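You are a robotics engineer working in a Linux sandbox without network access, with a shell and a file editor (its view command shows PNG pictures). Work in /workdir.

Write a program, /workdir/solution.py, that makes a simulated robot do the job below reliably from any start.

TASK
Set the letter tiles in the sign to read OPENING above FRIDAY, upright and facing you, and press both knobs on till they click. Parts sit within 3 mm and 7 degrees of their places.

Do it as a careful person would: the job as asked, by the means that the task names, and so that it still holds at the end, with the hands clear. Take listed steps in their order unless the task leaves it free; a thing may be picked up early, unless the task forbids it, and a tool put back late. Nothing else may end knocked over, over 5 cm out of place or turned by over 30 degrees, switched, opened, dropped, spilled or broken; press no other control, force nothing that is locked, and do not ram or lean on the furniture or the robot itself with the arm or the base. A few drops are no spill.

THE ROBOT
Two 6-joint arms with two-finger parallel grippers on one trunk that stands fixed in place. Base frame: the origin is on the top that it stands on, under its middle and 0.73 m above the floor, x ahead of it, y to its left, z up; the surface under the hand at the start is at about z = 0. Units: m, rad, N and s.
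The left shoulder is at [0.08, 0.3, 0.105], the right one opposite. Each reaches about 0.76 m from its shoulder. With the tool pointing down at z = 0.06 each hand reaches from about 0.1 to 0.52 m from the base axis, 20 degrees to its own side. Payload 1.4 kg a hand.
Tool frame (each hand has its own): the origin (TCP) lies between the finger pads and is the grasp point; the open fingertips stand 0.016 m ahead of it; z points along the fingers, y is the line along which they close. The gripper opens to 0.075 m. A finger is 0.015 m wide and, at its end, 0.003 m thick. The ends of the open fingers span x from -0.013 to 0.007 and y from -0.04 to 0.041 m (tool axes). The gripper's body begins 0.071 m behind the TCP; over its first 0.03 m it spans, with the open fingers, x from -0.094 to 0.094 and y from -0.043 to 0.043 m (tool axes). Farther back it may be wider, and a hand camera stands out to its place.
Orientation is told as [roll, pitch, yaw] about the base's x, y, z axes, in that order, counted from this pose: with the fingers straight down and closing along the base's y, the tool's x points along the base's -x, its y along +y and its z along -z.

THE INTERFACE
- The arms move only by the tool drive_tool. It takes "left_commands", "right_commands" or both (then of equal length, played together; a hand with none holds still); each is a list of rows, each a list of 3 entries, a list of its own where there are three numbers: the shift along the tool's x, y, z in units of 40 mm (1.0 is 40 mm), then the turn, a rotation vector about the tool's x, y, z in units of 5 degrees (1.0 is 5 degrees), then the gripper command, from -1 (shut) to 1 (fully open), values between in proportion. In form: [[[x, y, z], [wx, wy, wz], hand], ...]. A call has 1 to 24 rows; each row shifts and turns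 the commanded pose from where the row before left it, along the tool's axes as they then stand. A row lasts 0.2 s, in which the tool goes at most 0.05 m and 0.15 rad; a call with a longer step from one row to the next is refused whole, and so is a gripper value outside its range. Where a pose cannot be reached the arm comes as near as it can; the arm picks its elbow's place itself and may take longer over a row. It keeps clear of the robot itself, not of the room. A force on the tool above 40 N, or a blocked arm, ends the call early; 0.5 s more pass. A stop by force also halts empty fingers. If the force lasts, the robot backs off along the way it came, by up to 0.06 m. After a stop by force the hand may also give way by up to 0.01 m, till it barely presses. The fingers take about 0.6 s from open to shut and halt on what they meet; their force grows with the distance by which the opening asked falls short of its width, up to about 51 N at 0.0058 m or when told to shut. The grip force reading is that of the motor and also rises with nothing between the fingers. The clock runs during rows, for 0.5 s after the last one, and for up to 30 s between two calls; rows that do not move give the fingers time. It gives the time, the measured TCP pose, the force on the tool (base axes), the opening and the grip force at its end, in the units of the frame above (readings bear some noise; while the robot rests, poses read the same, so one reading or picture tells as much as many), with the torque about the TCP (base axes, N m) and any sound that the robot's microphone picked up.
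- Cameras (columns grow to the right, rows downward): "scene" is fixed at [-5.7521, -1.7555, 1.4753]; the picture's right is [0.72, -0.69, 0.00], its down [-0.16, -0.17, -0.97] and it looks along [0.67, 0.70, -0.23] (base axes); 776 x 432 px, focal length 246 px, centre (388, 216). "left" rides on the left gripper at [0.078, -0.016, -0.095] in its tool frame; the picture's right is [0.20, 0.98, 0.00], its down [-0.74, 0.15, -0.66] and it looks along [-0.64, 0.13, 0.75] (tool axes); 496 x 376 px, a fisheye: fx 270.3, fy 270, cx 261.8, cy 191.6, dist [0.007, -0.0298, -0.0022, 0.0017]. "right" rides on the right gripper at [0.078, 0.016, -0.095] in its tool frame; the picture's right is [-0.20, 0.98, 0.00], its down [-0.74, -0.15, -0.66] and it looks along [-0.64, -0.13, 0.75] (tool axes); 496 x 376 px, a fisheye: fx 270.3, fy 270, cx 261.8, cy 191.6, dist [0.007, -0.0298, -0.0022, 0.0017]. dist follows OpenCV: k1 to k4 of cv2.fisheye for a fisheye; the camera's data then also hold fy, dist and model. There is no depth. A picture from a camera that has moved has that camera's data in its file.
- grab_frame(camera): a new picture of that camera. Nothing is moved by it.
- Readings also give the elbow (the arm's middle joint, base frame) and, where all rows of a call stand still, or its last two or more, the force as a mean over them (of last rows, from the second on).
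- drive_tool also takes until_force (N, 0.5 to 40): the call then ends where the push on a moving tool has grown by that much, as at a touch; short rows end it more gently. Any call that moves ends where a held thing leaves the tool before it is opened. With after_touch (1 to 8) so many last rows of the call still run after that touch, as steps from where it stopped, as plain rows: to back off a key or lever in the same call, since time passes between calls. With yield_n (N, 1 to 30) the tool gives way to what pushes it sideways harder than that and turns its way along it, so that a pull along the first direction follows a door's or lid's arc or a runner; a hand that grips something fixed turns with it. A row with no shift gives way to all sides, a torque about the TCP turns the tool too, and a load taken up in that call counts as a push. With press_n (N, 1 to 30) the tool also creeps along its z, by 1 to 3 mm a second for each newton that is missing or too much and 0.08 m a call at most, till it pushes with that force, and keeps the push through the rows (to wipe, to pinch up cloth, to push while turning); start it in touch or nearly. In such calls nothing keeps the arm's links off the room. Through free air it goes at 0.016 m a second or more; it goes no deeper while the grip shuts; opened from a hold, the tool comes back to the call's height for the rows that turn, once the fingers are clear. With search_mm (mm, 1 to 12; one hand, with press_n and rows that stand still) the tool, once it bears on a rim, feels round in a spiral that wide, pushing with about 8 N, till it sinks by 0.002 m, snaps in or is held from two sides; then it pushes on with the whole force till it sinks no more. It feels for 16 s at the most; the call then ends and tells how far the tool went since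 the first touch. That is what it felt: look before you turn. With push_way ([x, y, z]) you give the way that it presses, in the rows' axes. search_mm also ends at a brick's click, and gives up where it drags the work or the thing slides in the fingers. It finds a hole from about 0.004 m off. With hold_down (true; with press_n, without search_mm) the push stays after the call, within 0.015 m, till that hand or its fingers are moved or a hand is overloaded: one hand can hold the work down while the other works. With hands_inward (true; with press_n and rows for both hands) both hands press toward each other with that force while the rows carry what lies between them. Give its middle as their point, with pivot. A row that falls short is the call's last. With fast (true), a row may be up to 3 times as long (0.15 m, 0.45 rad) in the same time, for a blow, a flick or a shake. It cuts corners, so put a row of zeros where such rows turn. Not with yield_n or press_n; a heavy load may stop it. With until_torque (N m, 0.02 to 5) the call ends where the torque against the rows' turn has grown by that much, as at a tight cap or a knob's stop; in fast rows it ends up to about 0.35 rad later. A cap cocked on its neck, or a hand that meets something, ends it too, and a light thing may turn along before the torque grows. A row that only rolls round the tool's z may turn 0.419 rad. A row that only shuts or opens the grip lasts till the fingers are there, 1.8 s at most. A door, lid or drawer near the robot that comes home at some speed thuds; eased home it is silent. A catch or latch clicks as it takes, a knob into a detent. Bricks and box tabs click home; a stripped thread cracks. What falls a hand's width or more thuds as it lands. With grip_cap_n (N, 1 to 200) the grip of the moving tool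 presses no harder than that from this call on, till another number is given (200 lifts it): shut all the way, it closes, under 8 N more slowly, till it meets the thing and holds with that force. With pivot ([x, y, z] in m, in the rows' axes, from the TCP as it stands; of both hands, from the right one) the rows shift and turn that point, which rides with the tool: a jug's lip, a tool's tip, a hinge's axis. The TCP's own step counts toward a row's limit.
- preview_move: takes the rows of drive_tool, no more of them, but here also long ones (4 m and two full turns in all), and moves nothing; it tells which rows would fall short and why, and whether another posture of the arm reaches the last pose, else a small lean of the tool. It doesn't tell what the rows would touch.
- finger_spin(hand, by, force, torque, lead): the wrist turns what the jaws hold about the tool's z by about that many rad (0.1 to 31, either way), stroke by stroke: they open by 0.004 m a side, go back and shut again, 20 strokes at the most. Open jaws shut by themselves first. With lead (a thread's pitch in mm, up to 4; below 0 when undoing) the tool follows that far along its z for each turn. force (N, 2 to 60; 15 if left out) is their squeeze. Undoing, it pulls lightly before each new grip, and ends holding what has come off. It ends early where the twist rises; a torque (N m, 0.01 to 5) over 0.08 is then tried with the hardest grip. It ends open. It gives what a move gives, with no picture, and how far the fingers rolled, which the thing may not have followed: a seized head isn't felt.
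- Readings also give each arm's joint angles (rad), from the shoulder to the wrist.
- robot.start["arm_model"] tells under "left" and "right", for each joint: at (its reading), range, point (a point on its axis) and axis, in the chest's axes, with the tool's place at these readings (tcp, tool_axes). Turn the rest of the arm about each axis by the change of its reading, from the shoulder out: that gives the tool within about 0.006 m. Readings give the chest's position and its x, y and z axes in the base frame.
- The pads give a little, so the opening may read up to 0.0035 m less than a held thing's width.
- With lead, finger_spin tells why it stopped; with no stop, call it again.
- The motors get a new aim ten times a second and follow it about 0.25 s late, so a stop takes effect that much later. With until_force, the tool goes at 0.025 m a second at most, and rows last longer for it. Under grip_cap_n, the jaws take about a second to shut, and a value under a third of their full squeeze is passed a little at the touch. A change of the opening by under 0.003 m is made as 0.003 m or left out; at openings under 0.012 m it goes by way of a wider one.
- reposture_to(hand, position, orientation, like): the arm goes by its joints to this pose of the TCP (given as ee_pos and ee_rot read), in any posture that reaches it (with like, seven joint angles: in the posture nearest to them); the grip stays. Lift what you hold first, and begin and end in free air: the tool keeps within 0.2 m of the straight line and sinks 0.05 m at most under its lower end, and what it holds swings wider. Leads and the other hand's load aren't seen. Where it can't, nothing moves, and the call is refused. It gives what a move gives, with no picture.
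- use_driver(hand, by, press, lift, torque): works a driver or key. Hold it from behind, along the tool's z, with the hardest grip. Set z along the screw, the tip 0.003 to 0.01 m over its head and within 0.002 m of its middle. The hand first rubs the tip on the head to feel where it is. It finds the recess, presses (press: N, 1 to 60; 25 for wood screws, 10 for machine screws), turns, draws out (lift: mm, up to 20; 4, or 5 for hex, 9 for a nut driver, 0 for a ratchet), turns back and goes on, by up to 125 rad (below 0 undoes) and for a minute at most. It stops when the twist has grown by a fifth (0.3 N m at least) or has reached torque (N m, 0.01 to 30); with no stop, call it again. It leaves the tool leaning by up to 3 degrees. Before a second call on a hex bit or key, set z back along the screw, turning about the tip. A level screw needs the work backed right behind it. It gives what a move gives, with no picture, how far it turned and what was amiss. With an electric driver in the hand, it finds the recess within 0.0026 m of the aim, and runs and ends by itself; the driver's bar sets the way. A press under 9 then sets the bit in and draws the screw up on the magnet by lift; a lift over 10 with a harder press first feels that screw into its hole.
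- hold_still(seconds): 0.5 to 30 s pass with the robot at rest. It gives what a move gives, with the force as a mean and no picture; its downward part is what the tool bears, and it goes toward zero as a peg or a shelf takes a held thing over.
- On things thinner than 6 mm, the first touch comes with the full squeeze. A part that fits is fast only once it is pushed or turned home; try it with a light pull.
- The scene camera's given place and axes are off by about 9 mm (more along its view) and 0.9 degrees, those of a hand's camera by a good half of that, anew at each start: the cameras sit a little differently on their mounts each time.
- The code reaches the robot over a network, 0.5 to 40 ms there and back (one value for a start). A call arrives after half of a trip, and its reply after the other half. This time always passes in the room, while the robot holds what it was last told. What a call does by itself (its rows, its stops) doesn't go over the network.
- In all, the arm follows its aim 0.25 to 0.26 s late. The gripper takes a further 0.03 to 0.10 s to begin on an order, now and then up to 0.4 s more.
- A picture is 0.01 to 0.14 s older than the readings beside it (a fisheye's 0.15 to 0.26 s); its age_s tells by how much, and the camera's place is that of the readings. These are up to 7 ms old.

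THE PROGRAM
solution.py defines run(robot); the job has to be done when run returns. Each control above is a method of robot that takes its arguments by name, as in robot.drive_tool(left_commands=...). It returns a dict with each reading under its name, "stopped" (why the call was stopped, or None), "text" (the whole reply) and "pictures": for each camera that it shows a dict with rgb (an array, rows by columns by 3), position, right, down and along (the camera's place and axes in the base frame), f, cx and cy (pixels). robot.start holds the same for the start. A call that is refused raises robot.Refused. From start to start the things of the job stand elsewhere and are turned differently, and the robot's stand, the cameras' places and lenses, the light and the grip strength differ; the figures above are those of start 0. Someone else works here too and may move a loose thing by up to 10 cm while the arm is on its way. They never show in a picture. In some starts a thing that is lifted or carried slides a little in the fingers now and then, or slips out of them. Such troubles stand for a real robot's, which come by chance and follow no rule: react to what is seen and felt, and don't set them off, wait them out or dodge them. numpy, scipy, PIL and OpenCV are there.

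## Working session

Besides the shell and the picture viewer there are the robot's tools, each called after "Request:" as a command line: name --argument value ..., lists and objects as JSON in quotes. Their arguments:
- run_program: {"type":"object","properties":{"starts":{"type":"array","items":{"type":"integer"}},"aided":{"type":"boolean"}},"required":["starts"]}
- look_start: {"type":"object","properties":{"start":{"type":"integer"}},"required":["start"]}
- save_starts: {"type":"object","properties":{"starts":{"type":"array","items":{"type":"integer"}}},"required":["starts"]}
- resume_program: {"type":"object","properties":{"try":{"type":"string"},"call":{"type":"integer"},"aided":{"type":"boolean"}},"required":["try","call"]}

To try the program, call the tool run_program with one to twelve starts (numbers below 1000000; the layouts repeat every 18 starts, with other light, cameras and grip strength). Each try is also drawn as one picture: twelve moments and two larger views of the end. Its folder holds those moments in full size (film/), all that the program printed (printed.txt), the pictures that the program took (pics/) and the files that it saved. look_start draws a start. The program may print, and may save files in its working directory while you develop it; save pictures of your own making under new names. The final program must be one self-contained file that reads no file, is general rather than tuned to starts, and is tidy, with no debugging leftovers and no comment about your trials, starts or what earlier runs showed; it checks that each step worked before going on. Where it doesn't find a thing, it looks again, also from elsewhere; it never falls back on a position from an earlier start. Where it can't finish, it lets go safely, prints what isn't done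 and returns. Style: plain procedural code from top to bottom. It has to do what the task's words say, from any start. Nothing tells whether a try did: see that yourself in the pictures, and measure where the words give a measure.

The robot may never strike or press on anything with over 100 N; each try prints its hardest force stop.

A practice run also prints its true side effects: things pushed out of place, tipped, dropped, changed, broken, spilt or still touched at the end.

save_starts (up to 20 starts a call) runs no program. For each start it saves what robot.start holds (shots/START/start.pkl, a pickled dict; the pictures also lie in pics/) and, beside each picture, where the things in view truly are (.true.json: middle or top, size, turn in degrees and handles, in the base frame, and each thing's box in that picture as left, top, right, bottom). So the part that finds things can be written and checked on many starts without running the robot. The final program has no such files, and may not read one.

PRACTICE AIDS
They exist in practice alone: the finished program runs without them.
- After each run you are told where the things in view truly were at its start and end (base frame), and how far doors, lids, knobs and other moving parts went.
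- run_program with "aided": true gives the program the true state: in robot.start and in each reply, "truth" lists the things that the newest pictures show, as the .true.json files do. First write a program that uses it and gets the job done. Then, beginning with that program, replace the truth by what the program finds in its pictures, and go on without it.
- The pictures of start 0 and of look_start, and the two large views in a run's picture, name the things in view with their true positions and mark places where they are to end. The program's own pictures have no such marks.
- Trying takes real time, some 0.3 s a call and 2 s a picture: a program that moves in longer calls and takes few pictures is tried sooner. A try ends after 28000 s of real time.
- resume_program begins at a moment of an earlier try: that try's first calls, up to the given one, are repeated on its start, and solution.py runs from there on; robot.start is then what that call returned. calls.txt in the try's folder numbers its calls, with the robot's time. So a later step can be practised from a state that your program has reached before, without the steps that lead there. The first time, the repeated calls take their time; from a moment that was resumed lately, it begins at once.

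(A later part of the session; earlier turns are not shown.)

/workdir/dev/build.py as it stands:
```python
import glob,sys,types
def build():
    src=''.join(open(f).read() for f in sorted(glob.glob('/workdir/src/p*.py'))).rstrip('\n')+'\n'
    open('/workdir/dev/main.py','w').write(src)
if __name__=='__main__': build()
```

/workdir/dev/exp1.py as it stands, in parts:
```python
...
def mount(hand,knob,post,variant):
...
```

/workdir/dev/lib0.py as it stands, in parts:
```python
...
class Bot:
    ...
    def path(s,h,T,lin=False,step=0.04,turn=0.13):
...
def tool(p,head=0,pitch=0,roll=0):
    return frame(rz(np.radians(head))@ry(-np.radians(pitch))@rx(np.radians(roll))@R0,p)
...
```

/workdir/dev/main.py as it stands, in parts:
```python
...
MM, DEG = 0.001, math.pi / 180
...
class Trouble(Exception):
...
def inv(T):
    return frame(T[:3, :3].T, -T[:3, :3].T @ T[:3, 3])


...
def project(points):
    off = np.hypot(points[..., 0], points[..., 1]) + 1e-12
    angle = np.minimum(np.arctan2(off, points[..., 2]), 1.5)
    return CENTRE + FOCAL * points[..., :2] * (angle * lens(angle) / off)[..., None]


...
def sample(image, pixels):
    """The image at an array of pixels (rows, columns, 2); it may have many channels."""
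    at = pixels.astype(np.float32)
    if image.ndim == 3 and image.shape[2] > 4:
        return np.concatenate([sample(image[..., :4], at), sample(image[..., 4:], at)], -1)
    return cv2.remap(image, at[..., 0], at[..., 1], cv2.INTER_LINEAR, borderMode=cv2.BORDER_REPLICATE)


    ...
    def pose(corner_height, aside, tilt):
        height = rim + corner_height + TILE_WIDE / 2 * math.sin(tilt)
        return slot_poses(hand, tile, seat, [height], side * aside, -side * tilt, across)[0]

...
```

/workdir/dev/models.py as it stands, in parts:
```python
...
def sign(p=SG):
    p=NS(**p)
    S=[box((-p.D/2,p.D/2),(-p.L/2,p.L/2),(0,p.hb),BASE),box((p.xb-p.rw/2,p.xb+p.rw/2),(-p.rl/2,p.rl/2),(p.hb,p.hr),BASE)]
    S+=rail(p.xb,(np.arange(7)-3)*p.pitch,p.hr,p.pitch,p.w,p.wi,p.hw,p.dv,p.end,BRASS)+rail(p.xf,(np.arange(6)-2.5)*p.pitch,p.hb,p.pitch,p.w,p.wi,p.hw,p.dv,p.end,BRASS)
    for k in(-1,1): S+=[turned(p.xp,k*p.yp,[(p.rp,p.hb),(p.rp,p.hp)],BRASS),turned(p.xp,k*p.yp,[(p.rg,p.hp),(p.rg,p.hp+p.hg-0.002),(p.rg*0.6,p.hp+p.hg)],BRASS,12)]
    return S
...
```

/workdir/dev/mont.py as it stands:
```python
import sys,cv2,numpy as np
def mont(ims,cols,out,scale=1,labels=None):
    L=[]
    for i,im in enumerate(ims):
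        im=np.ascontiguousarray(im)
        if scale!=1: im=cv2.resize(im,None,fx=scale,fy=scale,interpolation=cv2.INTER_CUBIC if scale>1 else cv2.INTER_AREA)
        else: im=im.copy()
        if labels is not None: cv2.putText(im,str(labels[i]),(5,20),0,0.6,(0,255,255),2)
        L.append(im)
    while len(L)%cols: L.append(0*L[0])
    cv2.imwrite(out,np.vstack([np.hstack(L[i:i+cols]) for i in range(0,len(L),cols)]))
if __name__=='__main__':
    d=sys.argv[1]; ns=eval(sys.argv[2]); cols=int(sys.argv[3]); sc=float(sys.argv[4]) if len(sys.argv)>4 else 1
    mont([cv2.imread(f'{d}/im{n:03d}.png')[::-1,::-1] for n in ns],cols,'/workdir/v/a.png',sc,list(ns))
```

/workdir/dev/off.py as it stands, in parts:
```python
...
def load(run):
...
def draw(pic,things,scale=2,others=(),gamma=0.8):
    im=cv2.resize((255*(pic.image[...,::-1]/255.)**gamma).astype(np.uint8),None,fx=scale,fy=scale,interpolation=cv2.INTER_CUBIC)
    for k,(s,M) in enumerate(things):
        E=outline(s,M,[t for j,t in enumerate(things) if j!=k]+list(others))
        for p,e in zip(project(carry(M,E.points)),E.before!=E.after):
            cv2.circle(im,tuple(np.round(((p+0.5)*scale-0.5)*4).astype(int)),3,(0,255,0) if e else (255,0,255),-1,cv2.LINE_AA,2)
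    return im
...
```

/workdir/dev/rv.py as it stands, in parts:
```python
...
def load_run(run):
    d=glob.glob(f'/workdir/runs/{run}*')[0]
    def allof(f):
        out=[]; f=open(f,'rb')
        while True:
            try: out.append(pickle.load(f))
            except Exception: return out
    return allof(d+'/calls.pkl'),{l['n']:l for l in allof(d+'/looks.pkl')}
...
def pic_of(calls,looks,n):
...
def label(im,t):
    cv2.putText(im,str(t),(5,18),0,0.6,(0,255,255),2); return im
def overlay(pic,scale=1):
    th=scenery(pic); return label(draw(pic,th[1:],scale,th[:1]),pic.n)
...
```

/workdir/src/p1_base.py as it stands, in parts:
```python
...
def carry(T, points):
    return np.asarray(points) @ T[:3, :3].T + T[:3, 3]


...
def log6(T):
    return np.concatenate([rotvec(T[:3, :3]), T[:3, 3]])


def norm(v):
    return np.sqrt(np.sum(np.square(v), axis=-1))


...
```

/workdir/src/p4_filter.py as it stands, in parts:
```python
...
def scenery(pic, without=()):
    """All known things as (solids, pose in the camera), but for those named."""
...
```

```bash
cd /workdir; grep -E "PRINT|REPLY|inspected|blocked" runs/018_start136/log.txt | cut -c1-170 | head -120
```

```text
  39 inspected left [1.00 1.00 0.99 0.79 1.00 0.98 0.78] [1.00 1.00 0.99 0.79 1.00 0.98 0.78] [0.91 0.81 0.81 0.85 0.93 0.68 0.56]
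  44 inspected right [1.00 1.00 1.00 1.00 1.00 1.00 0.92] [1.00 1.00 1.00 1.00 1.00 1.00 0.92] [0.94 0.97 0.99 0.93 0.99 0.99 0.70]
  44 PRINT the first knob: to a better place with the right hand
  64 PRINT tile I: from left 1.4 to sign 2.3 with the right hand
  85 PRINT tile P: from right 1.2 to sign 2.6 with the right hand
 100   blocked 18.59 0.49
 105   blocked 18.55 0.49
 109   blocked 18.27 0.49
 114   blocked 18.61 0.51
 119   blocked 18.62 0.52
 124   blocked 19.65 1.55
 133 PRINT tile P: from sign 2.6 to sign 1.2 with the right hand
 154 PRINT tile F: from right 2.2 to sign 2.6 with the right hand
 168   blocked 18.26 0.16
 177 PRINT tile F: from sign 2.6 to sign 2.1 with the right hand
 198 PRINT tile N: from right 2.3 to sign 1.6 with the right hand
 219 PRINT tile E: from right 2.1 to sign 2.6 with the right hand
 237 PRINT tile E: from sign 2.6 to sign 1.3 with the right hand
 257 PRINT tile R: from left 2.1 to left 1.4 with the left hand
 277 PRINT tile R: from left 1.4 to sign 2.2 with the right hand
 299 PRINT tile Y: from right 1.1 to sign 2.6 with the right hand
 319 PRINT tile I: from right 1.4 to sign 1.5 with the right hand
 339 PRINT tile N: from left 1.2 to left 1.4 with the left hand
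 359   blocked 29.05 8.00
 367   blocked 17.51 8.00
 374   blocked 27.03 8.00
 382   blocked 27.36 8.00
 387   blocked 27.42 8.00
 395   blocked 26.24 8.00
 403   blocked 29.75 8.00
 411   blocked 29.55 8.00
 419   blocked 30.45 8.00
 427   blocked 30.72 8.00
 435   blocked 28.79 8.00
 443   blocked 28.37 8.00
 443 PRINT tile N does not go into slot left 1.4; trying anew
 457   blocked 24.27 8.00
 463   blocked 24.02 8.00
 467   blocked 24.57 8.00
 471   blocked 24.47 8.00
 475   blocked 24.22 8.00
 483   blocked 26.52 8.00
 488   blocked 23.63 8.00
 496   blocked 26.85 8.00
 500   blocked 24.20 8.00
 508   blocked 23.73 8.00
 512   blocked 23.79 8.00
 516   blocked 23.77 8.00
 516 PRINT tile N does not go into slot left 2.1; trying anew
 530   blocked 23.06 8.00
 535   blocked 24.61 8.00
 540   blocked 24.65 8.00
 548   blocked 24.39 8.00
 556   blocked 24.92 8.00
 562   blocked 24.82 8.00
 570   blocked 23.85 8.00
 577   blocked 13.99 8.00
 584   blocked 23.84 8.00
 589   blocked 23.19 8.00
 595   blocked 24.49 8.00
 600   blocked 24.07 8.00
 600 PRINT tile N does not go into slot left 1.2; trying anew
 613   blocked 25.46 8.00
 619   blocked 25.09 8.00
 626   blocked 24.79 8.00
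 633   blocked 25.11 8.00
 637   blocked 25.21 8.00
 645   blocked 26.87 8.00
 653   blocked 26.86 8.00
 661   blocked 28.78 8.00
 669   blocked 28.83 8.00
 677   blocked 26.43 8.00
 685   blocked 26.94 8.00
 693   blocked 27.81 8.00
 693 PRINT tile N does not go into slot left 1.4; trying anew
 706   blocked 25.23 8.00
 714   blocked 24.09 8.00
 719   blocked 23.90 8.00
 727   blocked 24.11 8.00
 735   blocked 24.05 8.00
 741   blocked 24.06 8.00
 749   blocked 26.83 8.00
 755   blocked 22.90 8.00
 763   blocked 26.37 8.00
 767   blocked 22.39 8.00
 775   blocked 22.13 8.00
 779   blocked 22.48 8.00
 779 PRINT tile N does not go into slot left 2.1; trying anew
 781 PRINT the first knob: to the left post with the right hand
 786 REPLY None [('right hand out of reach, approached as far as the arm can', "row 5 (row 5: the arm would meet the robot's body; short by 0.005 m and 0.0 rad)")]
 786 PRINT the right arm was stopped: right hand out of reach, approached as far as the arm can: row 5 (row 5: the arm would meet the robot's body; short by 0.005 m and 0
 788 PRINT the first knob: to a better place with the right hand
 811 PRINT the first knob: to the left post with the left hand
 813 REPLY None [('heard', 'thud')]
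 815 PRINT the first knob is not where it was; trying anew
 818 PRINT the first knob: to a better place with the right hand
 840 PRINT the first knob: to the left post with the left hand
 844 PRINT the first knob is not where it was; trying anew
 882 PRINT the first knob: to a better place with the left hand
 887 PRINT the first knob is not where it was; trying anew
 915 PRINT the first knob: to a better place with the left hand
 919 PRINT the first knob is not where it was; trying anew
 940 PRINT the first knob: to a better place with the right hand
 960 PRINT the first knob: to the left post with the left hand
 964 PRINT the first knob is not where it was; trying anew
 968 PRINT the first knob: to a better place with the left hand
 970 PRINT the first knob is not where it was; trying anew
 973 PRINT the first knob: to a better place with the right hand
 994 PRINT the first knob: to the left post with the right hand
1027 REPLY None [('heard', 'snap')]
1030 PRINT the second knob: to a better place with the left hand
1032 PRINT the second knob is not where it was; trying anew
1035 PRINT the second knob: to the right post with the right hand
1065 REPLY None [('heard', 'snap')]
1072 inspected sign [0.73 1.00 1.00 1.00 1.00 1.00 0.92 0.63 0.79 0.96 1.00 0.96 0.80] [0.73 1.00 1.00 1.00 1.00 1.00 0.92 0.63 0.79 0.96 1.00 0.96 0.80] [0.00 1.00 0.96 
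1073 PRINT Not done: slot sign 1.1 lacks its O; slot sign 1.4 lacks its N; slot sign 1.7 lacks its G; slot sign 2.4 lacks its D; slot sign 2.5 lacks its A
```

```bash
cd /workdir; sed -n '/^ 339 PRINT/,/^ 387 /p' runs/018_start136/log.txt | grep -v "   move" | cut -c1-200; cd dev; python3 rv.py 018_start136 "[n for n in sorted(looks) if 339<n<368][:9]" o
```

```text
 339 PRINT tile N: from left 1.2 to left 1.4 with the left hand
 342 pick left tile N [-2.2 -1.5 -0.0] 0.86 0.34 [0.04 -0.16 0.17]
 344 pick left tile N [-3.4 -0.5 0.0] 0.50 0.24
 345 pick left tile N [0.30 0.87 -0.81] 0.50 0.24
 350 seat left tile N left 1.4 [-2.6 -1.9 79.6] [-0.3 -7.3 0.2] 0.59 0.92 0.22 0.23 [-2.2 -0.3 0.0] [0.2 -1.6 -0.7]
 353 seat left tile N left 1.4 [-6.0 -1.6 30.0] [4.9 0.2 -0.8] 0.56 0.91 0.23 0.23 [-1.8 -0.2 0.0] [0.2 -1.6 -1.0]
 353   hover [6.4 3.5 13.6 1.1] [4.9 0.2 -0.8 -6.0 -1.6 30.0]
 354   hover [6.3 3.7 12.8 0.8] [5.2 -0.0 -0.2 -6.2 -1.7 29.1]
 355   hover [5.9 3.8 12.4 1.0] [5.0 1.3 0.2 -5.8 -1.8 28.7]
 356   hover [4.6 3.0 13.3 1.2] [4.8 -0.2 0.3 -4.5 -1.1 29.7]
 358   entered [-4.6 -1.4 28.1] [3.0 -1.6 -0.8] [-1.4 2.3 21.2]
 359   blocked 29.05 8.00
 361 seat left tile N left 1.4 [-3.3 -2.1 30.2] [4.8 0.0 -0.3] 0.53 0.94 0.22 0.24 [-4.1 -0.2 0.0] [0.3 -3.3 -1.1]
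 361   hover [3.4 4.8 6.0 1.2] [4.8 0.0 -0.3 -3.3 -2.1 30.2]
 362   hover [2.6 5.2 5.5 0.8] [5.2 0.8 -0.5 -2.4 -2.4 29.7]
 363   hover [2.0 5.0 4.9 0.9] [5.1 1.4 -0.2 -1.9 -2.2 29.1]
 364   hover [0.6 2.2 4.9 0.4] [5.6 3.3 0.6 0.5 1.6 19.7]
 366   entered [0.3 2.0 17.1] [3.7 -0.7 0.1] [1.4 -0.7 5.5]
 367   blocked 17.51 8.00
 369 seat left tile N left 1.4 [0.2 1.5 23.1] [7.4 0.1 -0.1] 0.57 0.96 0.22 0.25 [-3.8 -0.2 0.0] [0.3 -3.1 -1.6]
 369   hover [0.2 4.6 1.8 0.6] [7.4 0.1 -0.1 0.2 1.5 23.1]
 370   hover [0.4 4.3 1.4 1.3] [6.7 0.4 -0.6 0.2 1.8 23.6]
 371   hover [0.5 6.0 1.8 0.5] [8.5 -0.4 0.5 0.3 11.5 28.2]
 372   hover [0.9 1.7 0.9 0.9] [8.9 -0.0 0.4 -0.7 7.3 26.6]
 373   entered [-0.9 6.5 26.4] [6.0 -1.4 -0.1] [-0.8 -1.0 11.3]
 374   blocked 27.03 8.00
 376 seat left tile N left 1.4 [0.4 6.3 27.0] [7.1 0.1 0.0] 0.58 0.96 0.22 0.24 [-3.1 -0.2 0.0] [0.2 -2.6 -1.5]
 376   hover [0.5 3.3 1.9 1.1] [7.1 0.1 0.0 0.4 6.3 27.0]
 377   hover [0.3 3.8 2.1 2.0] [8.0 -0.1 0.1 1.1 6.8 27.3]
 378   hover [1.1 3.0 1.5 2.2] [8.2 0.7 0.3 -0.0 6.2 26.6]
 379   hover [0.4 2.5 2.2 0.7] [6.7 1.0 0.1 0.5 5.6 27.3]
 381   entered [-0.3 4.8 26.9] [4.7 -1.7 -0.1] [-0.8 -1.3 13.0]
 382   blocked 27.36 8.00
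 384 seat left tile N left 1.4 [0.4 5.2 27.0] [6.8 -0.1 -0.2] 0.59 0.95 0.22 0.24 [-3.0 -0.2 0.0] [0.2 -2.5 -1.8]
 384   hover [1.3 2.1 2.0 0.8] [6.8 -0.1 -0.2 0.4 5.2 27.0]
 385   hover [0.7 2.0 1.8 0.3] [6.3 0.3 -0.1 -0.2 5.1 26.8]
 386   entered [-0.9 4.9 26.8] [4.7 -1.8 -0.1] [-0.8 0.4 13.2]
 387   blocked 27.42 8.00
```

View /tmp/v.png

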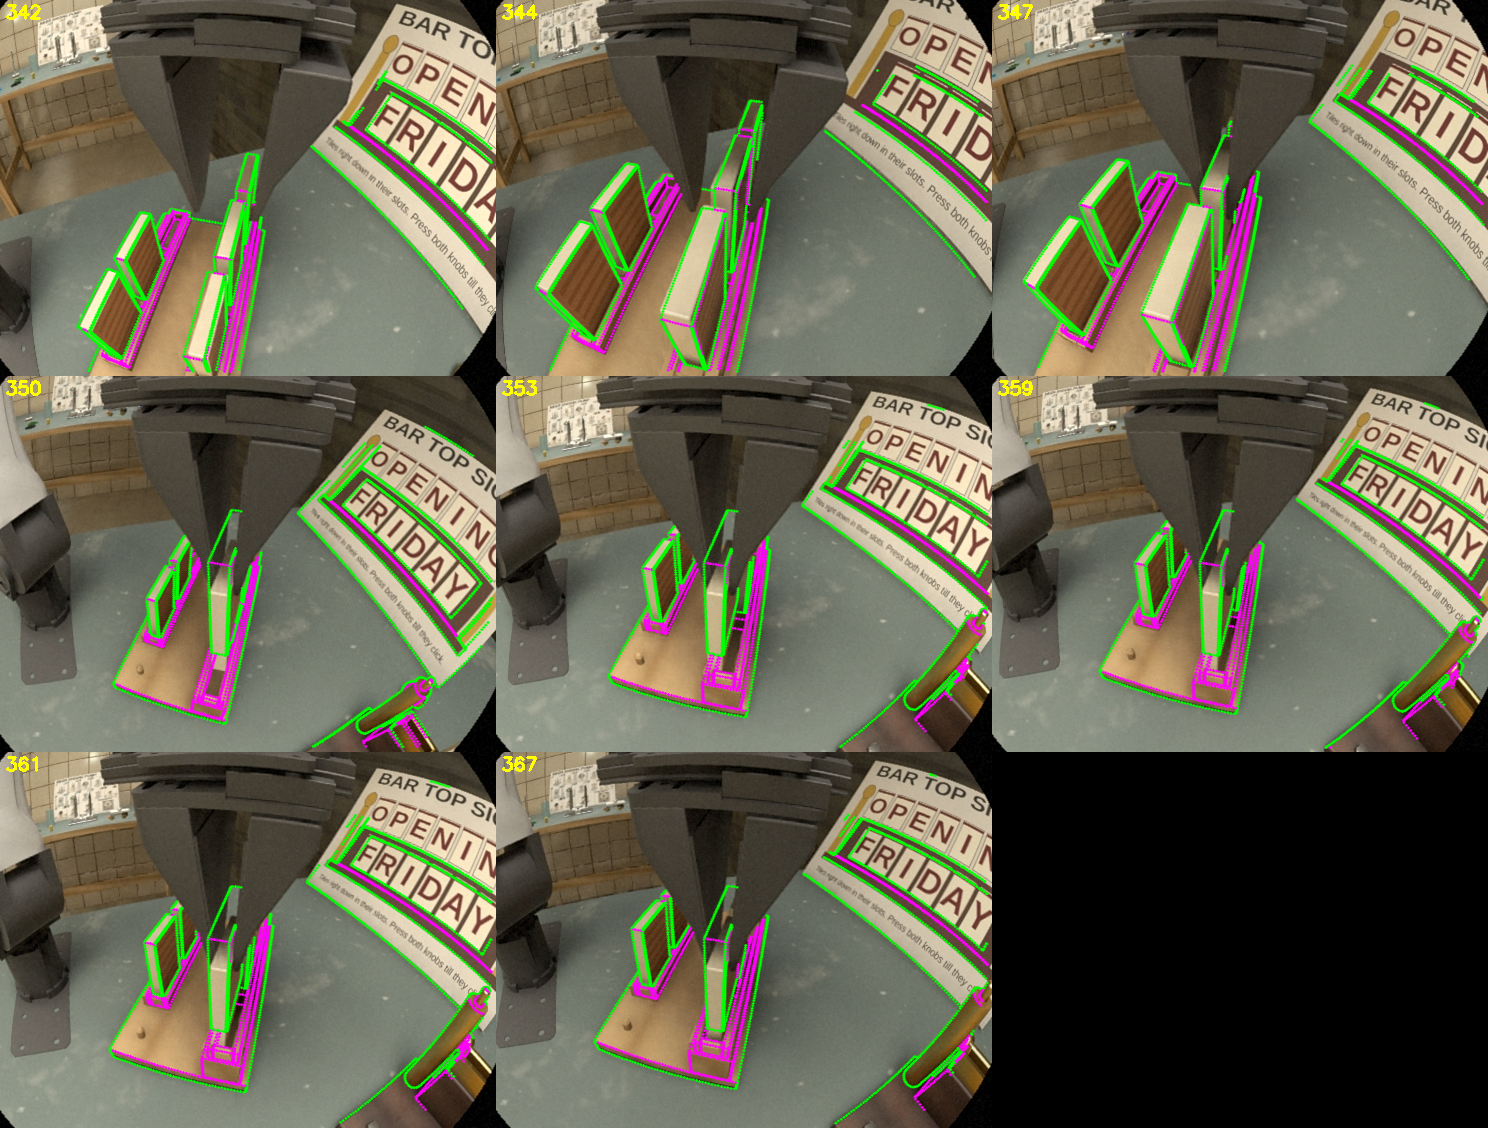

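```bash
cd /workdir/dev; cat > zoom.py <<'EOF'
from rv import *
ims=[]; x0,y0,w,h,k=eval(sys.argv[2]) if len(sys.argv)>2 else (160,100,130,220,3)
for run,n in eval(sys.argv[1]):
    calls,looks=load_run(run); pic=pic_of(calls,looks,n)
    raw=cv2.resize((255*(pic.image[...,::-1]/255.)**0.7).astype(np.uint8),None,fx=k,fy=k,interpolation=cv2.INTER_CUBIC)
    ov=overlay(pic,k)
    ims.append(np.vstack([label(raw[y0*k:(y0+h)*k,x0*k:(x0+w)*k].copy(),n),ov[y0*k:(y0+h)*k,x0*k:(x0+w)*k]]))
cv2.imwrite('/tmp/v.png',np.hstack(ims))
EOF
python3 zoom.py "[('018_start136',n) for n in (347,350,353,367)]" "(160,110,120,200,3)"; python3 - <<'EOF'
from rv import *
calls,looks=load_run('018_start136')
for n in (342,347,350,353,367):
    print(n,[ (t['centre'],t.get('tilt'),t['foot_top_z']) for t in looks[n]['truth'] if t['name'].startswith('letter n')])
    l=looks[n]; pic=pic_of(calls,looks,n)
    for p in W.parts:
        if p.where=='left': print('   est',carry(pic.camera@inv(W.mount['left'])@p.pose,(0,0,0.033)), p.pose[:3,3])
print(W.state[FIXTURE_AT['left']],[t for t in looks[342]['truth'] if 'holder' in t['name']])
EOF
```

```text
342 [([0.286, 0.236, 0.073], 0, [0.04, 0.106]), ([0.34, -0.25, 0.089], 0, [0.056, 0.122])]
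347 [([0.287, 0.235, 0.073], 1, [0.04, 0.106]), ([0.34, -0.25, 0.089], 0, [0.056, 0.122])]
   est [0.29  0.239 0.071] [ 0.002 -0.     0.057]
350 [([0.216, 0.15, 0.135], 8, [0.101, 0.169]), ([0.34, -0.25, 0.089], 0, [0.056, 0.122])]
   est [0.219 0.155 0.152] [0.002 0.    0.057]
353 [([0.214, 0.15, 0.086], 4, [0.052, 0.12]), ([0.34, -0.25, 0.089], 0, [0.056, 0.122])]
   est [0.218 0.153 0.103] [0.002 0.    0.057]
367 [([0.222, 0.15, 0.074], 2, [0.04, 0.108]), ([0.34, -0.25, 0.089], 0, [0.056, 0.122])]
   est [0.226 0.152 0.09 ] [0.002 0.    0.057]
[ 0.246  0.238 -0.649] [{'name': 'tile holder', 'centre': [0.241, 0.236, 0.026], 'size': [0.22, 0.11, 0.052], 'yaw': -127.0, 'tilt': 0, 'foot_top_z': [0.0, 0.052]}]
```

View /tmp/v.png

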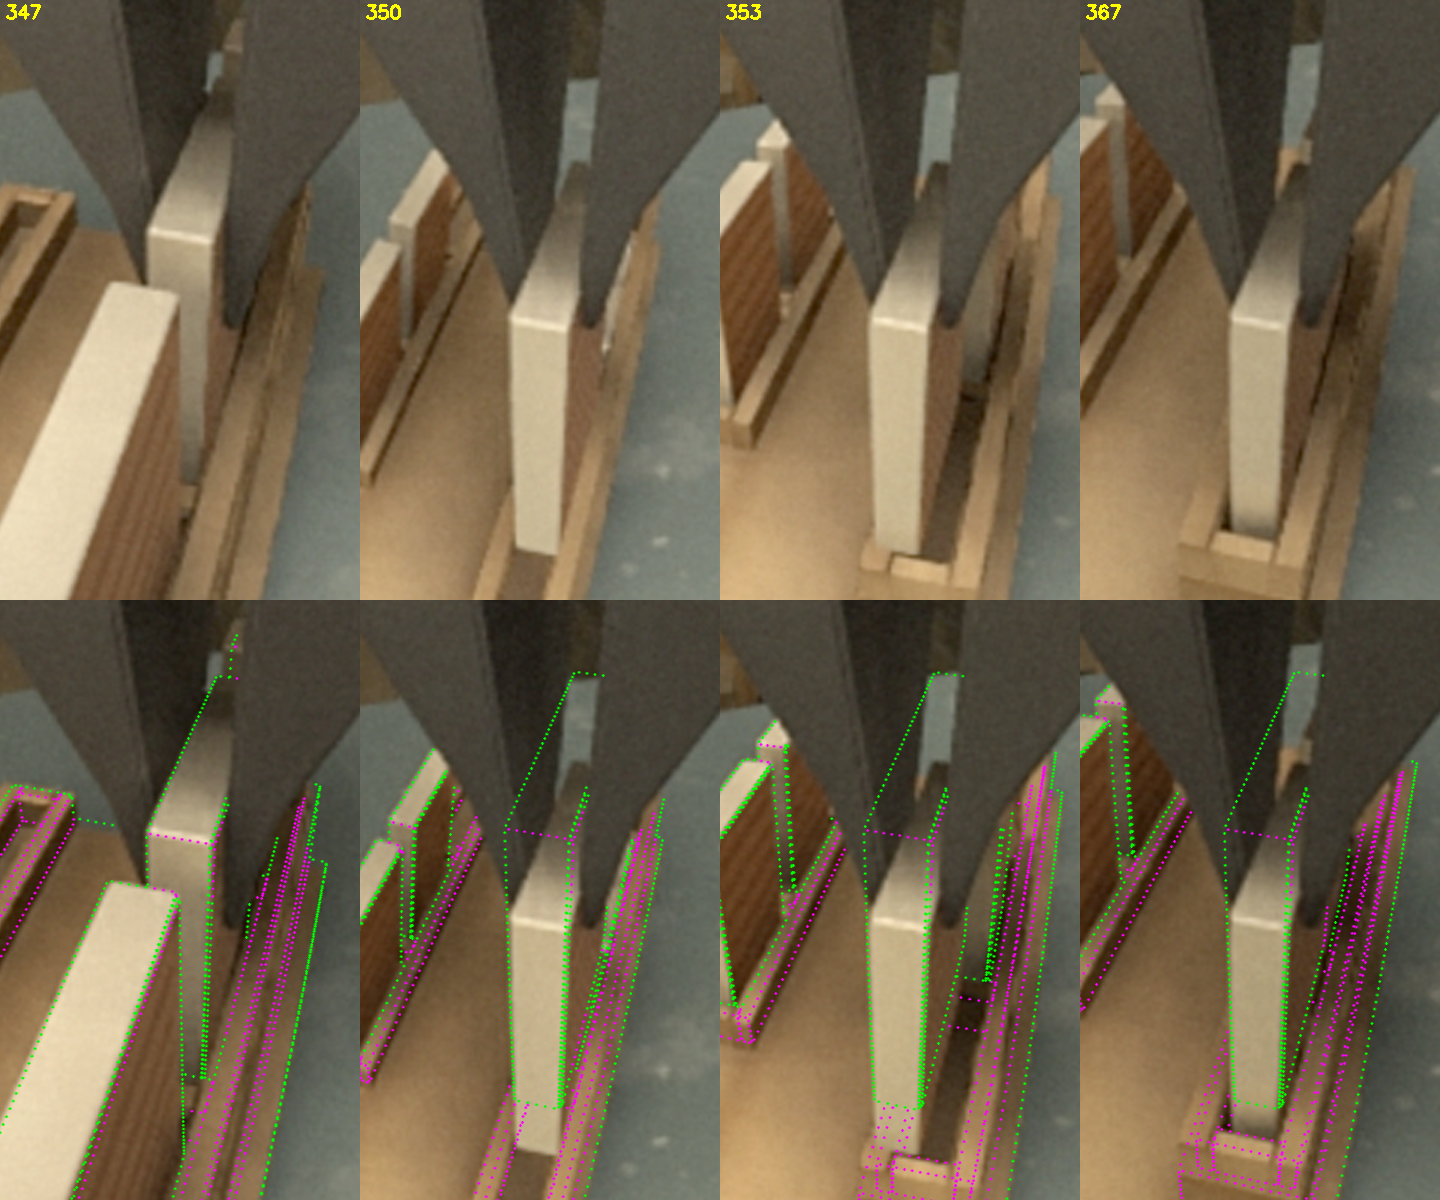

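```bash
cd /workdir/dev; cat > t41.py <<'EOF'
"""True slide of held things: truth centre in the tool frame, relative to the first look after the grip."""
from rv import *
import os
def runs(pat): return sorted(os.path.basename(d) for d in glob.glob('/workdir/runs/'+pat) if os.path.getsize(d+'/looks.pkl')>0)
def allof(f):
    out=[]; f=open(f,'rb')
    while True:
        try: out.append(pickle.load(f))
        except Exception: return out
if __name__=='__main__':
  for run in runs(sys.argv[1]):
    looks=allof(f'/workdir/runs/{run}/looks.pkl'); first=None; count=0; last=None
    for l in looks:
        h=[p for p in l['parts'] if p[2]==l['hand']]
        if not h or not l['truth']: first=None; continue
        name,tile,_,_,pose=h[0]; tool=l['camera']@inv(l['mount'][l['hand']])
        est=carry(tool@pose,(0,0,0.033) if tile else (0,0,-0.006))
        c=[t for t in l['truth'] if ('tile' in t['name'] and 'holder' not in t['name'] if tile else 'knob' in t['name'])]
        if not c: continue
        t=min(c,key=lambda t:norm(np.array(t['centre'])-est))
        if norm(np.array(t['centre'])-est)>0.035: continue
        err=(np.array(t['centre'])-est)/MM
        if first is None: first=(pose,err); count+=1; last=0; continue
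        moved=log6(inv(first[0])@pose); dz=err[2]-first[1][2]
        if (abs(dz)>3.5 or norm(moved[3:])>3*MM) and last<2:
            last+=1; print(run,l['n'],name,'err',(err-first[1]).round(1),'est moved',(moved[:3]/DEG).round(1),(moved[3:]/MM).round(1),'tilt',t['tilt'])
    print(run,count)
EOF
python3 t41.py '018*'; python3 t41.py '017*'
```

```text
018_start126 74 tile O err [ 0.8 -0.1  3.5] est moved [-0.6  0.1  0. ] [-0.3 -1.  -1. ] tilt 1
018_start126 348 tile A err [ 1.5  3.3 -1.5] est moved [-11.6   0.2  -0.1] [ -0.4 -10.6   1.9] tilt 6
018_start126 354 tile A err [0.4 4.1 0.2] est moved [-11.8  -0.    0.1] [ -0.1 -11.1   1.7] tilt 12
018_start126 468 tile G err [2.8 3.3 0.6] est moved [-1.8  0.2 -0.1] [-0.3 -2.3 -3.3] tilt 2
018_start126 472 tile G err [2.9 1.6 1. ] est moved [-1.9  0.1 -0.1] [-0.2 -2.2 -3.5] tilt 8
018_start126 20
018_start127 115 tile O err [-2.5  1.3  1.5] est moved [-1.9 -0.1 -0.1] [ 0.1 -2.1 -2.2] tilt 2
018_start127 117 tile O err [-1.9  1.8  0.8] est moved [-1.7 -0.2 -0.1] [ 0.3 -2.2 -2.3] tilt 4
018_start127 258 tile E err [ 1.1 -1.7  1.9] est moved [-0.7 -0.2  0.2] [ 0.4  0.6 -3.2] tilt 2
018_start127 261 tile E err [ 1.7 -0.7  1.6] est moved [-0.9 -0.   0.3] [ 0.4  0.2 -3.1] tilt 5
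018_start127 473 the first knob err [1.7 0.1 0.6] est moved [-0.5 -0.4 -0.6] [-3.   0.2 -0.2] tilt 5
018_start127 22
018_start128 318 tile G err [-3.8 -0.8 -0.1] est moved [ 2.1  0.3 -0.2] [-0.4  2.7 -2.8] tilt 7
018_start128 322 tile G err [-3.3 -1.1  0.4] est moved [ 2.1  0.3 -0.2] [-0.4  2.6 -2.8] tilt 2
018_start128 377 tile O err [-3.2 -1.5  2.4] est moved [ 1.3  0.2 -0.1] [-0.3  2.  -4.2] tilt 1
018_start128 380 tile O err [-3.4 -0.7  1.9] est moved [ 1.4  0.5 -0.3] [-0.6  2.2 -4.2] tilt 7
018_start128 422 the first knob err [-8.1  2.7 -1. ] est moved [0.1 4.1 0.8] [ 4.2 -0.1 -1.1] tilt 1
018_start128 424 the first knob err [-7.5  2.9 -1.8] est moved [-0.7  4.   0.9] [ 4.   0.  -1.1] tilt 4
018_start128 21
018_start129 237 tile G err [ 1.9 -0.3 -2.6] est moved [ 8.   0.3 -0.1] [-0.3  8.   0.2] tilt 6
018_start129 241 tile G err [ 2.6 -1.6 -0.9] est moved [ 8.1  0.2 -0.2] [-0.1  8.3 -0.1] tilt 5
018_start129 21
018_start131 236 tile I err [-3.6 -0.  -3.9] est moved [-0.  -0.  -0.3] [-0.2  0.   0.8] tilt 2
018_start131 244 tile I err [-3.4 -0.1 -0.5] est moved [ 1.3 -0.3 -0.1] [ 0.2  1.  -2.8] tilt 0
018_start131 280 tile N err [ 1.  -2.1 -0.7] est moved [-0.  -0.1 -0.2] [ 0.2  0.8 -3.9] tilt 8
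018_start131 283 tile N err [ 0.9 -0.8 -1.2] est moved [ 0.  -0.2 -0.3] [ 0.2  0.7 -4. ] tilt 5
018_start131 386 tile G err [-1.9  2.  -0.7] est moved [-1.9 -0.  -0.1] [ 0.2 -1.6 -4.7] tilt 4
018_start131 390 tile G err [ 0.5  1.6 -0.5] est moved [-1.7 -0.1 -0.1] [ 0.3 -1.4 -4.6] tilt 8
018_start131 432 tile O err [ 0.8 -0.9 -0.4] est moved [ 3.4  0.  -0.1] [-0.   4.1 -4.9] tilt 4
018_start131 438 tile O err [ 0.5  0.1 -0. ] est moved [ 3.5 -0.  -0.2] [-0.   4.1 -4.9] tilt 6
018_start131 24
018_start133 208 tile E err [-1.7 -3.5 -1.8] est moved [10.  -0.2 -0. ] [ 0.1  8.7 -0.7] tilt 7
018_start133 213 tile E err [-1.1 -4.7 -0.2] est moved [10.  -0.2 -0.1] [ 0.2  8.7 -0.7] tilt 6
018_start133 495 tile O err [-0.5 -1.6  0.1] est moved [ 2.2  0.3 -0.2] [-0.5  3.5 -1.7] tilt 6
018_start133 498 tile O err [-0.9 -0.3  1.2] est moved [ 2.1  0.3 -0.3] [-0.6  3.5 -1.7] tilt 7
018_start133 564 the first knob err [ 5.6 -0.2 -0.7] est moved [-0.  -0.7  0.3] [-4.5 -0.2 -0.4] tilt 6
018_start133 566 the first knob err [ 4.9 -0.5 -2.4] est moved [ 0.8  0.3 -0.6] [-4.5 -0.1  1.2] tilt 6
018_start133 658 the first knob err [-3.9  3.3 -1.6] est moved [2.1 8.9 0.5] [ 3.4 -0.1  0.7] tilt 5
018_start133 664 the first knob err [-3.2  3.  -2.3] est moved [1.7 8.4 0.4] [ 3.  -0.1  0.8] tilt 5
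018_start133 743 the second knob err [-0.3  1.4  3.6] est moved [-0.1  0.1  0.1] [-0. -0. -0.] tilt 84
018_start133 833 the first knob err [2.7 5.  1.6] est moved [ 0.1 -0.3  0.5] [-3.6  0.2 -0.5] tilt 2
018_start133 28
018_start134 250 tile E err [-0.1 -1.4  1.4] est moved [ 8.7 -0.4  0. ] [ 0.5  4.3 -3.1] tilt 6
018_start134 251 tile E err [-0.1 -1.5  1.2] est moved [ 8.8 -0.5 -0. ] [ 0.6  4.4 -3.1] tilt 6
018_start134 393 tile G err [0.5 2.  1.4] est moved [-2.1  0.  -0. ] [-0.  -2.6 -2.8] tilt 10
018_start134 397 tile G err [0.5 2.2 0.8] est moved [-2.1 -0.1  0.1] [ 0.1 -2.7 -2.8] tilt 8
018_start134 514 the second knob err [-0.4 -0.3 -4. ] est moved [-0.3  0.3 -0.2] [-0.   0.1 -0.1] tilt 82
018_start134 539 the second knob err [ 0.8 -3.2 -1.6] est moved [ 2.3 -6.   0.1] [-5.3  0.2  0.2] tilt 5
018_start134 541 the second knob err [ 2.1 -3.4 -1.8] est moved [ 1.2 -6.6  0.3] [-5.8  0.2  0.6] tilt 10
018_start134 21
018_start135 197 tile E err [-0.4  0.  -9.5] est moved [-0.5 -0.4  0. ] [ 0.6 -1.   0.2] tilt 6
018_start135 200 tile E err [-1.1  0.9 -9.3] est moved [-0.5 -0.2  0.1] [ 0.3 -1.2 -0. ] tilt 4
018_start135 268 tile I err [-4.  -2.4 -1.6] est moved [-8.   0.1  0.1] [-0.  -6.4 -5.5] tilt 9
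018_start135 270 tile I err [-3.2 -2.3 -1.6] est moved [-8.   0.1  0.1] [-0.1 -6.4 -5.5] tilt 6
018_start135 297 tile D err [ 0.3  1.6 -4.7] est moved [ 0.3 -0.1 -0. ] [ 0.1  0.6 -0.2] tilt 4
018_start135 299 tile D err [-0.1  0.3 -4.1] est moved [ 0.3 -0.1 -0. ] [ 0.1  0.6 -0.2] tilt 8
018_start135 358 tile G err [-0.3 -4.7 -5.4] est moved [-2.6 -0.2 -0.1] [0.3 3.  4.9] tilt 6
018_start135 361 tile G err [ 0.8 -3.5 -4.4] est moved [-3.  -0.2 -0.1] [0.4 2.5 5. ] tilt 8
018_start135 437 tile R err [ 0.3 -2.2  0. ] est moved [ 1.  -0.4  0.6] [-0.1  5.  -1.5] tilt 6
018_start135 440 tile R err [ 0.5 -2.5  0.7] est moved [ 0.9 -0.6  0.6] [ 0.2  5.  -1.5] tilt 2
018_start135 550 the second knob err [-3.6  4.4  1.2] est moved [ 0.4  3.4 -0. ] [ 3.1 -0.1 -0.7] tilt 2
018_start135 556 the second knob err [-4.   4.8  2. ] est moved [0.7 3.5 0.2] [ 3.  -0.2 -0.7] tilt 3
018_start135 19
018_start136 95 tile P err [-0.4 -0.8 -7.9] est moved [-0.2 -0.3 -0.3] [ 0.1 -0.6  1. ] tilt 1
018_start136 97 tile P err [-0.5  0.  -7.3] est moved [-0.2 -0.2 -0.3] [ 0.  -0.2  0.6] tilt 6
018_start136 166 tile F err [-0.6  0.1 -5.4] est moved [-0.1 -0.1  0. ] [ 0.1  0.3 -0.5] tilt 6
018_start136 168 tile F err [-0.1 -0.6 -5.3] est moved [-0.  -0.1  0. ] [ 0.1  0.4 -0.5] tilt 5
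018_start136 329 tile I err [-1.2 -2.6 -5.4] est moved [-0.   0.1 -0.1] [ 0.   0.1 -0.3] tilt 10
018_start136 332 tile I err [-2.6 -3.  -0.2] est moved [-1.4  0.1 -0.2] [ 0.2 -0.4 -3.6] tilt 7
018_start136 350 tile N err [  0.5  -1.6 -19.1] est moved [-0.1  0.1  0.3] [-0.4 -0.2  0.8] tilt 8
018_start136 353 tile N err [ -0.8   1.3 -18.6] est moved [-0.   0.   0.2] [-0.3 -0.3  0.8] tilt 4
018_start136 20
018_start138 293 tile I err [-0.4  0.9  1.5] est moved [ 0.6 -0.   0. ] [ 0.   1.2 -4.6] tilt 0
018_start138 296 tile I err [ 0.2 -0.7  1.5] est moved [0.7 0.2 0. ] [-0.1  1.3 -4.5] tilt 7
018_start138 316 tile G err [-1.4 -0.7  0.1] est moved [ 1.7 -0.1  0. ] [ 0.2  3.  -1.6] tilt 6
018_start138 322 tile G err [-1.6 -0.7  0.4] est moved [ 1.9 -0.2  0. ] [ 0.3  3.1 -1.7] tilt 2
018_start138 381 tile R err [-3.  -1.7  1.1] est moved [2.3 0.2 0. ] [-0.4  3.8 -2.8] tilt 1
018_start138 385 tile R err [-2.4 -1.1  1.3] est moved [2.2 0.  0.1] [-0.1  3.7 -2.7] tilt 4
018_start138 400 tile O err [-1.8 -2.7  1.7] est moved [1.5 0.1 0. ] [-0.2  2.9 -2.5] tilt 1
018_start138 403 tile O err [-0.7 -3.   0.6] est moved [ 1.7 -0.   0. ] [-0.1  3.  -2.7] tilt 8
018_start138 21
017_start108 6
017_start109 118 the first knob err [-1.6  1.   4.5] est moved [-0.7 -0.4 -0.4] [ 0.2  0.1 -0.3] tilt 84
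017_start109 7
017_start110 22
017_start112 99 tile F err [-1.3 -1.8  1.5] est moved [ 2.3 -0.   0.1] [-0.1 -0.1 -4.3] tilt 6
017_start112 104 tile F err [-1.1 -1.   1.6] est moved [2.5 0.1 0.1] [-0.2 -0.  -4.3] tilt 3
017_start112 6
017_start114 93 the first knob err [ 3.8  2.8 -4.1] est moved [-0.3  0.5 -0.4] [-0.2  0.1  0. ] tilt 84
017_start114 6
017_start116 26
017_start117 108 tile N err [-2.4 -5.4 -0.7] est moved [1.3 0.2 0.2] [-0.2  6.7 -1.1] tilt 6
017_start117 112 tile N err [-2.7 -4.3 -1.7] est moved [ 1.1 -0.1  0.2] [-0.1  6.6 -1.3] tilt 1
017_start117 158 the first knob err [-2.5  0.2  5.1] est moved [ 0.7  2.1 -0.5] [ 1.2 -0.2 -0.3] tilt 1
017_start117 160 the first knob err [-2.7  0.4  3.6] est moved [ 0.4  0.9 -0.2] [ 1.2 -0.2 -0.2] tilt 3
017_start117 6
017_start120 174 the second knob err [-0.5  1.8 -0.5] est moved [ 3.8 -5.6  0.2] [-1.9  0.3  2.3] tilt 84
017_start120 227 the second knob err [  4.3   1.  -11.9] est moved [ 0.3  0.8 -0. ] [-0.8 -0.2 -0.7] tilt 86
017_start120 347 the second knob err [ 2.4 -2.1 -4.9] est moved [ 0.2 -0.4 -0.3] [-2.2 -0.8  0.4] tilt 88
017_start120 9
017_start121 7
017_start124 6
```

```bash
cd /workdir/dev; cat > zoom2.py <<'EOF'
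from rv import *
ims=[]; k=2; cache={}
for run,n in eval(sys.argv[1]):
    if run not in cache: cache[run]=load_run(run)
    calls,looks=cache[run]
    held=lambda m: any(p[2]==looks[m]['hand'] for p in looks[m]['parts'])
    ks=sorted(looks); i=ks.index(n)
    while held(ks[i-1]): i-=1
    col=[]
    for m in (ks[i],n):
        pic=pic_of(calls,looks,m); x0,y0,w,h=(185 if pic.hand=='left' else 190),110,90,210
        raw=cv2.resize((255*(pic.image[...,::-1]/255.)**0.7).astype(np.uint8),None,fx=k,fy=k,interpolation=cv2.INTER_CUBIC)
        p=[p for p in W.parts if p.where==pic.hand][0]
        ov=draw(pic,[(p.shape,inv(W.mount[pic.hand])@p.pose)],k,scenery(pic)[:1])
        col.append(np.hstack([label(raw[y0*k:(y0+h)*k,x0*k:(x0+w)*k].copy(),f'{run[-3:]} {m}'),ov[y0*k:(y0+h)*k,x0*k:(x0+w)*k]]))
    ims.append(np.hstack(col))
while len(ims)%2: ims.append(ims[0]*0)
cv2.imwrite('/tmp/v.png',np.vstack([np.hstack(ims[i:i+2]) for i in range(0,len(ims),2)]))
EOF
python3 zoom2.py "[('018_start126',348),('018_start129',237),('018_start133',208),('018_start135',268),('018_start135',358),('018_start128',377)]"
```

```text
(no output)
```

View /tmp/v.png

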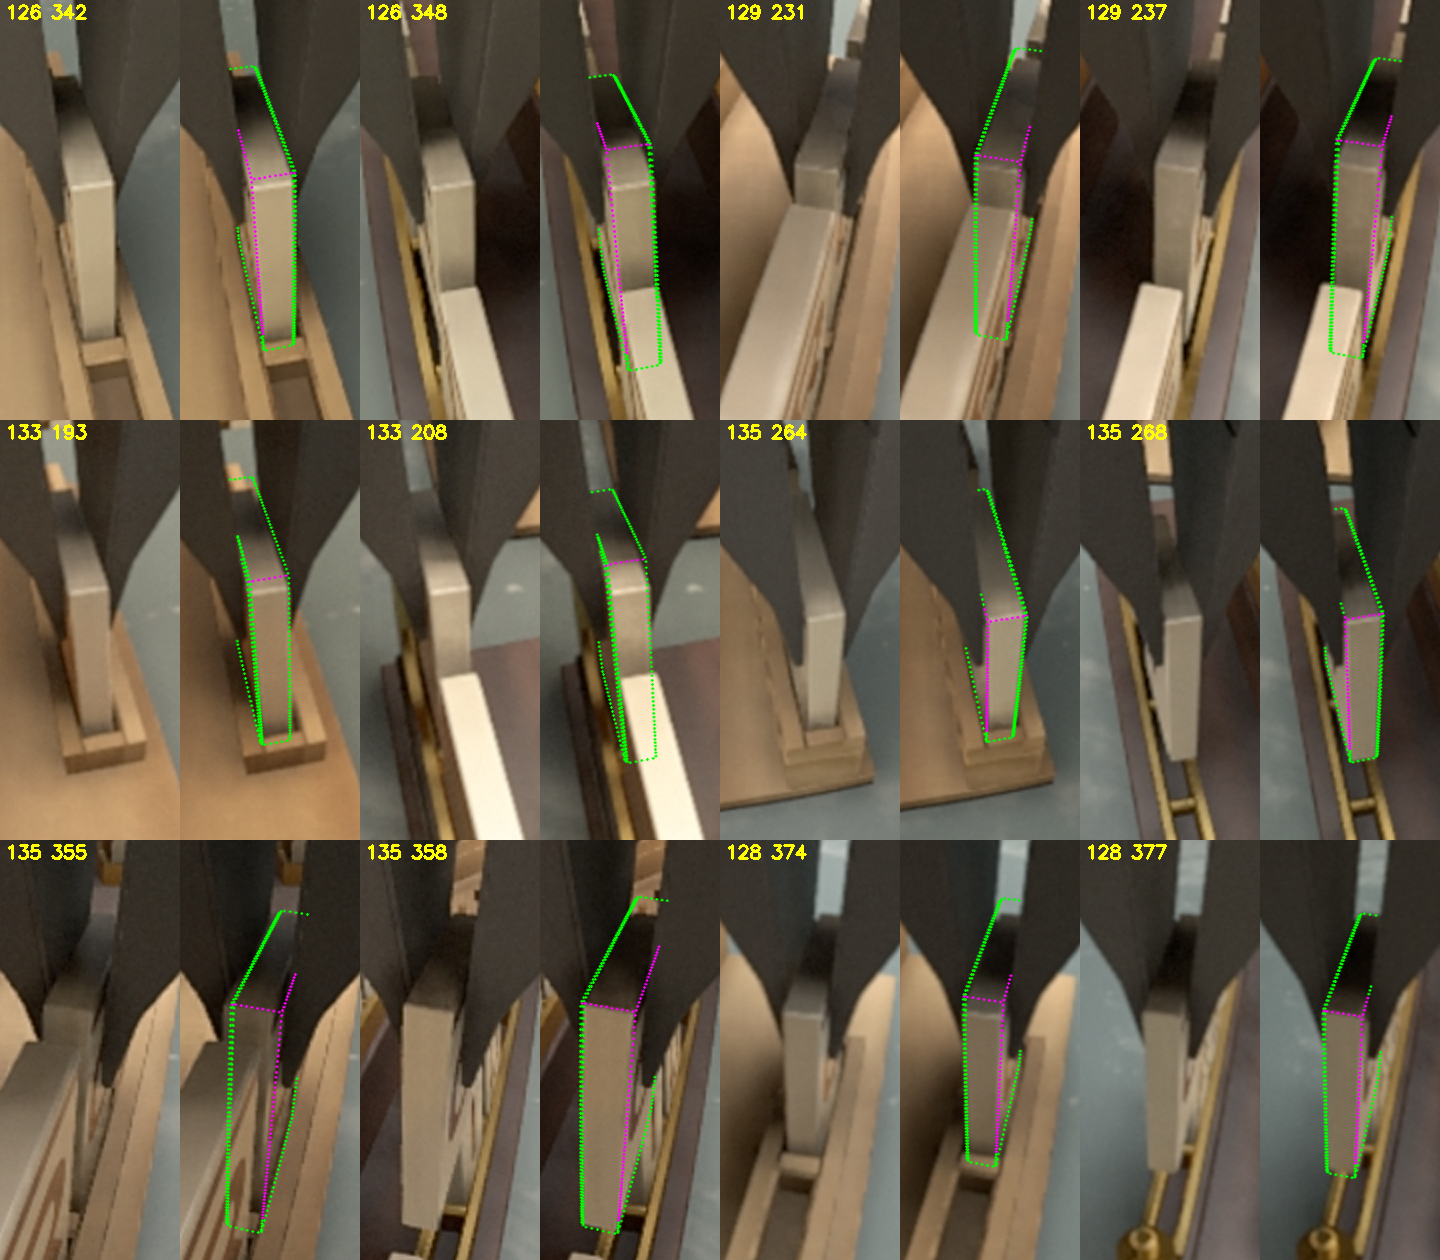

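```bash
cd /workdir/dev; cat > t42.py <<'EOF'
"""Collect held-tile pictures."""
from t41 import *
out=[]
for run in runs('018*'):
    calls,looks=load_run(run); ref=None; cid=0
    for n,l in looks.items():
        h=[p for p in l['parts'] if p[2]==l['hand'] and p[1]]
        if not h: ref=None; continue
        name,tile,_,_,pose=h[0]; tool=l['camera']@inv(l['mount'][l['hand']])
        first=ref is None
        if first: ref=pose; cid+=1; e0=None; k=0
        k+=1
        if k>5: continue
        est=carry(tool@ref,(0,0,0.033)); c=[t for t in l['truth'] if t['name'].startswith('letter') and 'tile' in t['name']]
        t=min(c,key=lambda t:norm(np.array(t['centre'])-est)) if c else None
        err=(np.array(t['centre'])-est)/MM if t else np.full(3,np.nan)
        if first: e0=err
        out.append(dict(run=run,n=n,cid=cid,first=first,ref=ref,pose=pose,err=err-e0,abs=err,png=calls[n][2]['png'],hand=l['hand'],mount=l['mount'][l['hand']],opening=l['opening'],tool=tool,tilt=t and t['tilt']))
pickle.dump(out,open('/tmp/held.pkl','wb')); print(len(out))
EOF
python3 t42.py; cat > t43.py <<'EOF'
from off import *
D=pickle.load(open('/tmp/held.pkl','rb'))
cols=[]
for d in D:
    im=cv2.imdecode(d['png'],1)[::-1,::-1].astype(np.float32); M=inv(d['mount'])@d['ref']
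    near=np.sign(carry(inv(M),np.zeros(3))[1])
    s=np.arange(-12,30,0.33); x=np.linspace(-3,3,7)
    P=np.stack(np.broadcast_arrays(x[None],near*22,66-s[:,None]),-1)*MM
    v=sample(im,project(carry(M,P))).mean(1); v=v/np.percentile(v,90)*210
    col=np.repeat(v.clip(0,255)[:,None],2,1)
    col[-3:]=(0,0,255) if d['first'] else 0
    z=-d['err'][2]
    if z>3.5 and z<29: col[int((z+12)/0.33)]=(0,255,0)
    cols.append(col)
n=260; rows=[np.hstack(cols[i:i+n]+[cols[0]*0]*(n-len(cols[i:i+n]))) for i in range(0,len(cols),n)]
cv2.imwrite('/tmp/v.png',cv2.resize(np.vstack(rows),None,fx=3,fy=2.5,interpolation=cv2.INTER_NEAREST))
EOF
python3 t43.py
```

```text
703[ WARN:0@2.908] global loadsave.cpp:1063 imwrite_ Unsupported depth image for selected encoder is fallbacked to CV_8U.
```

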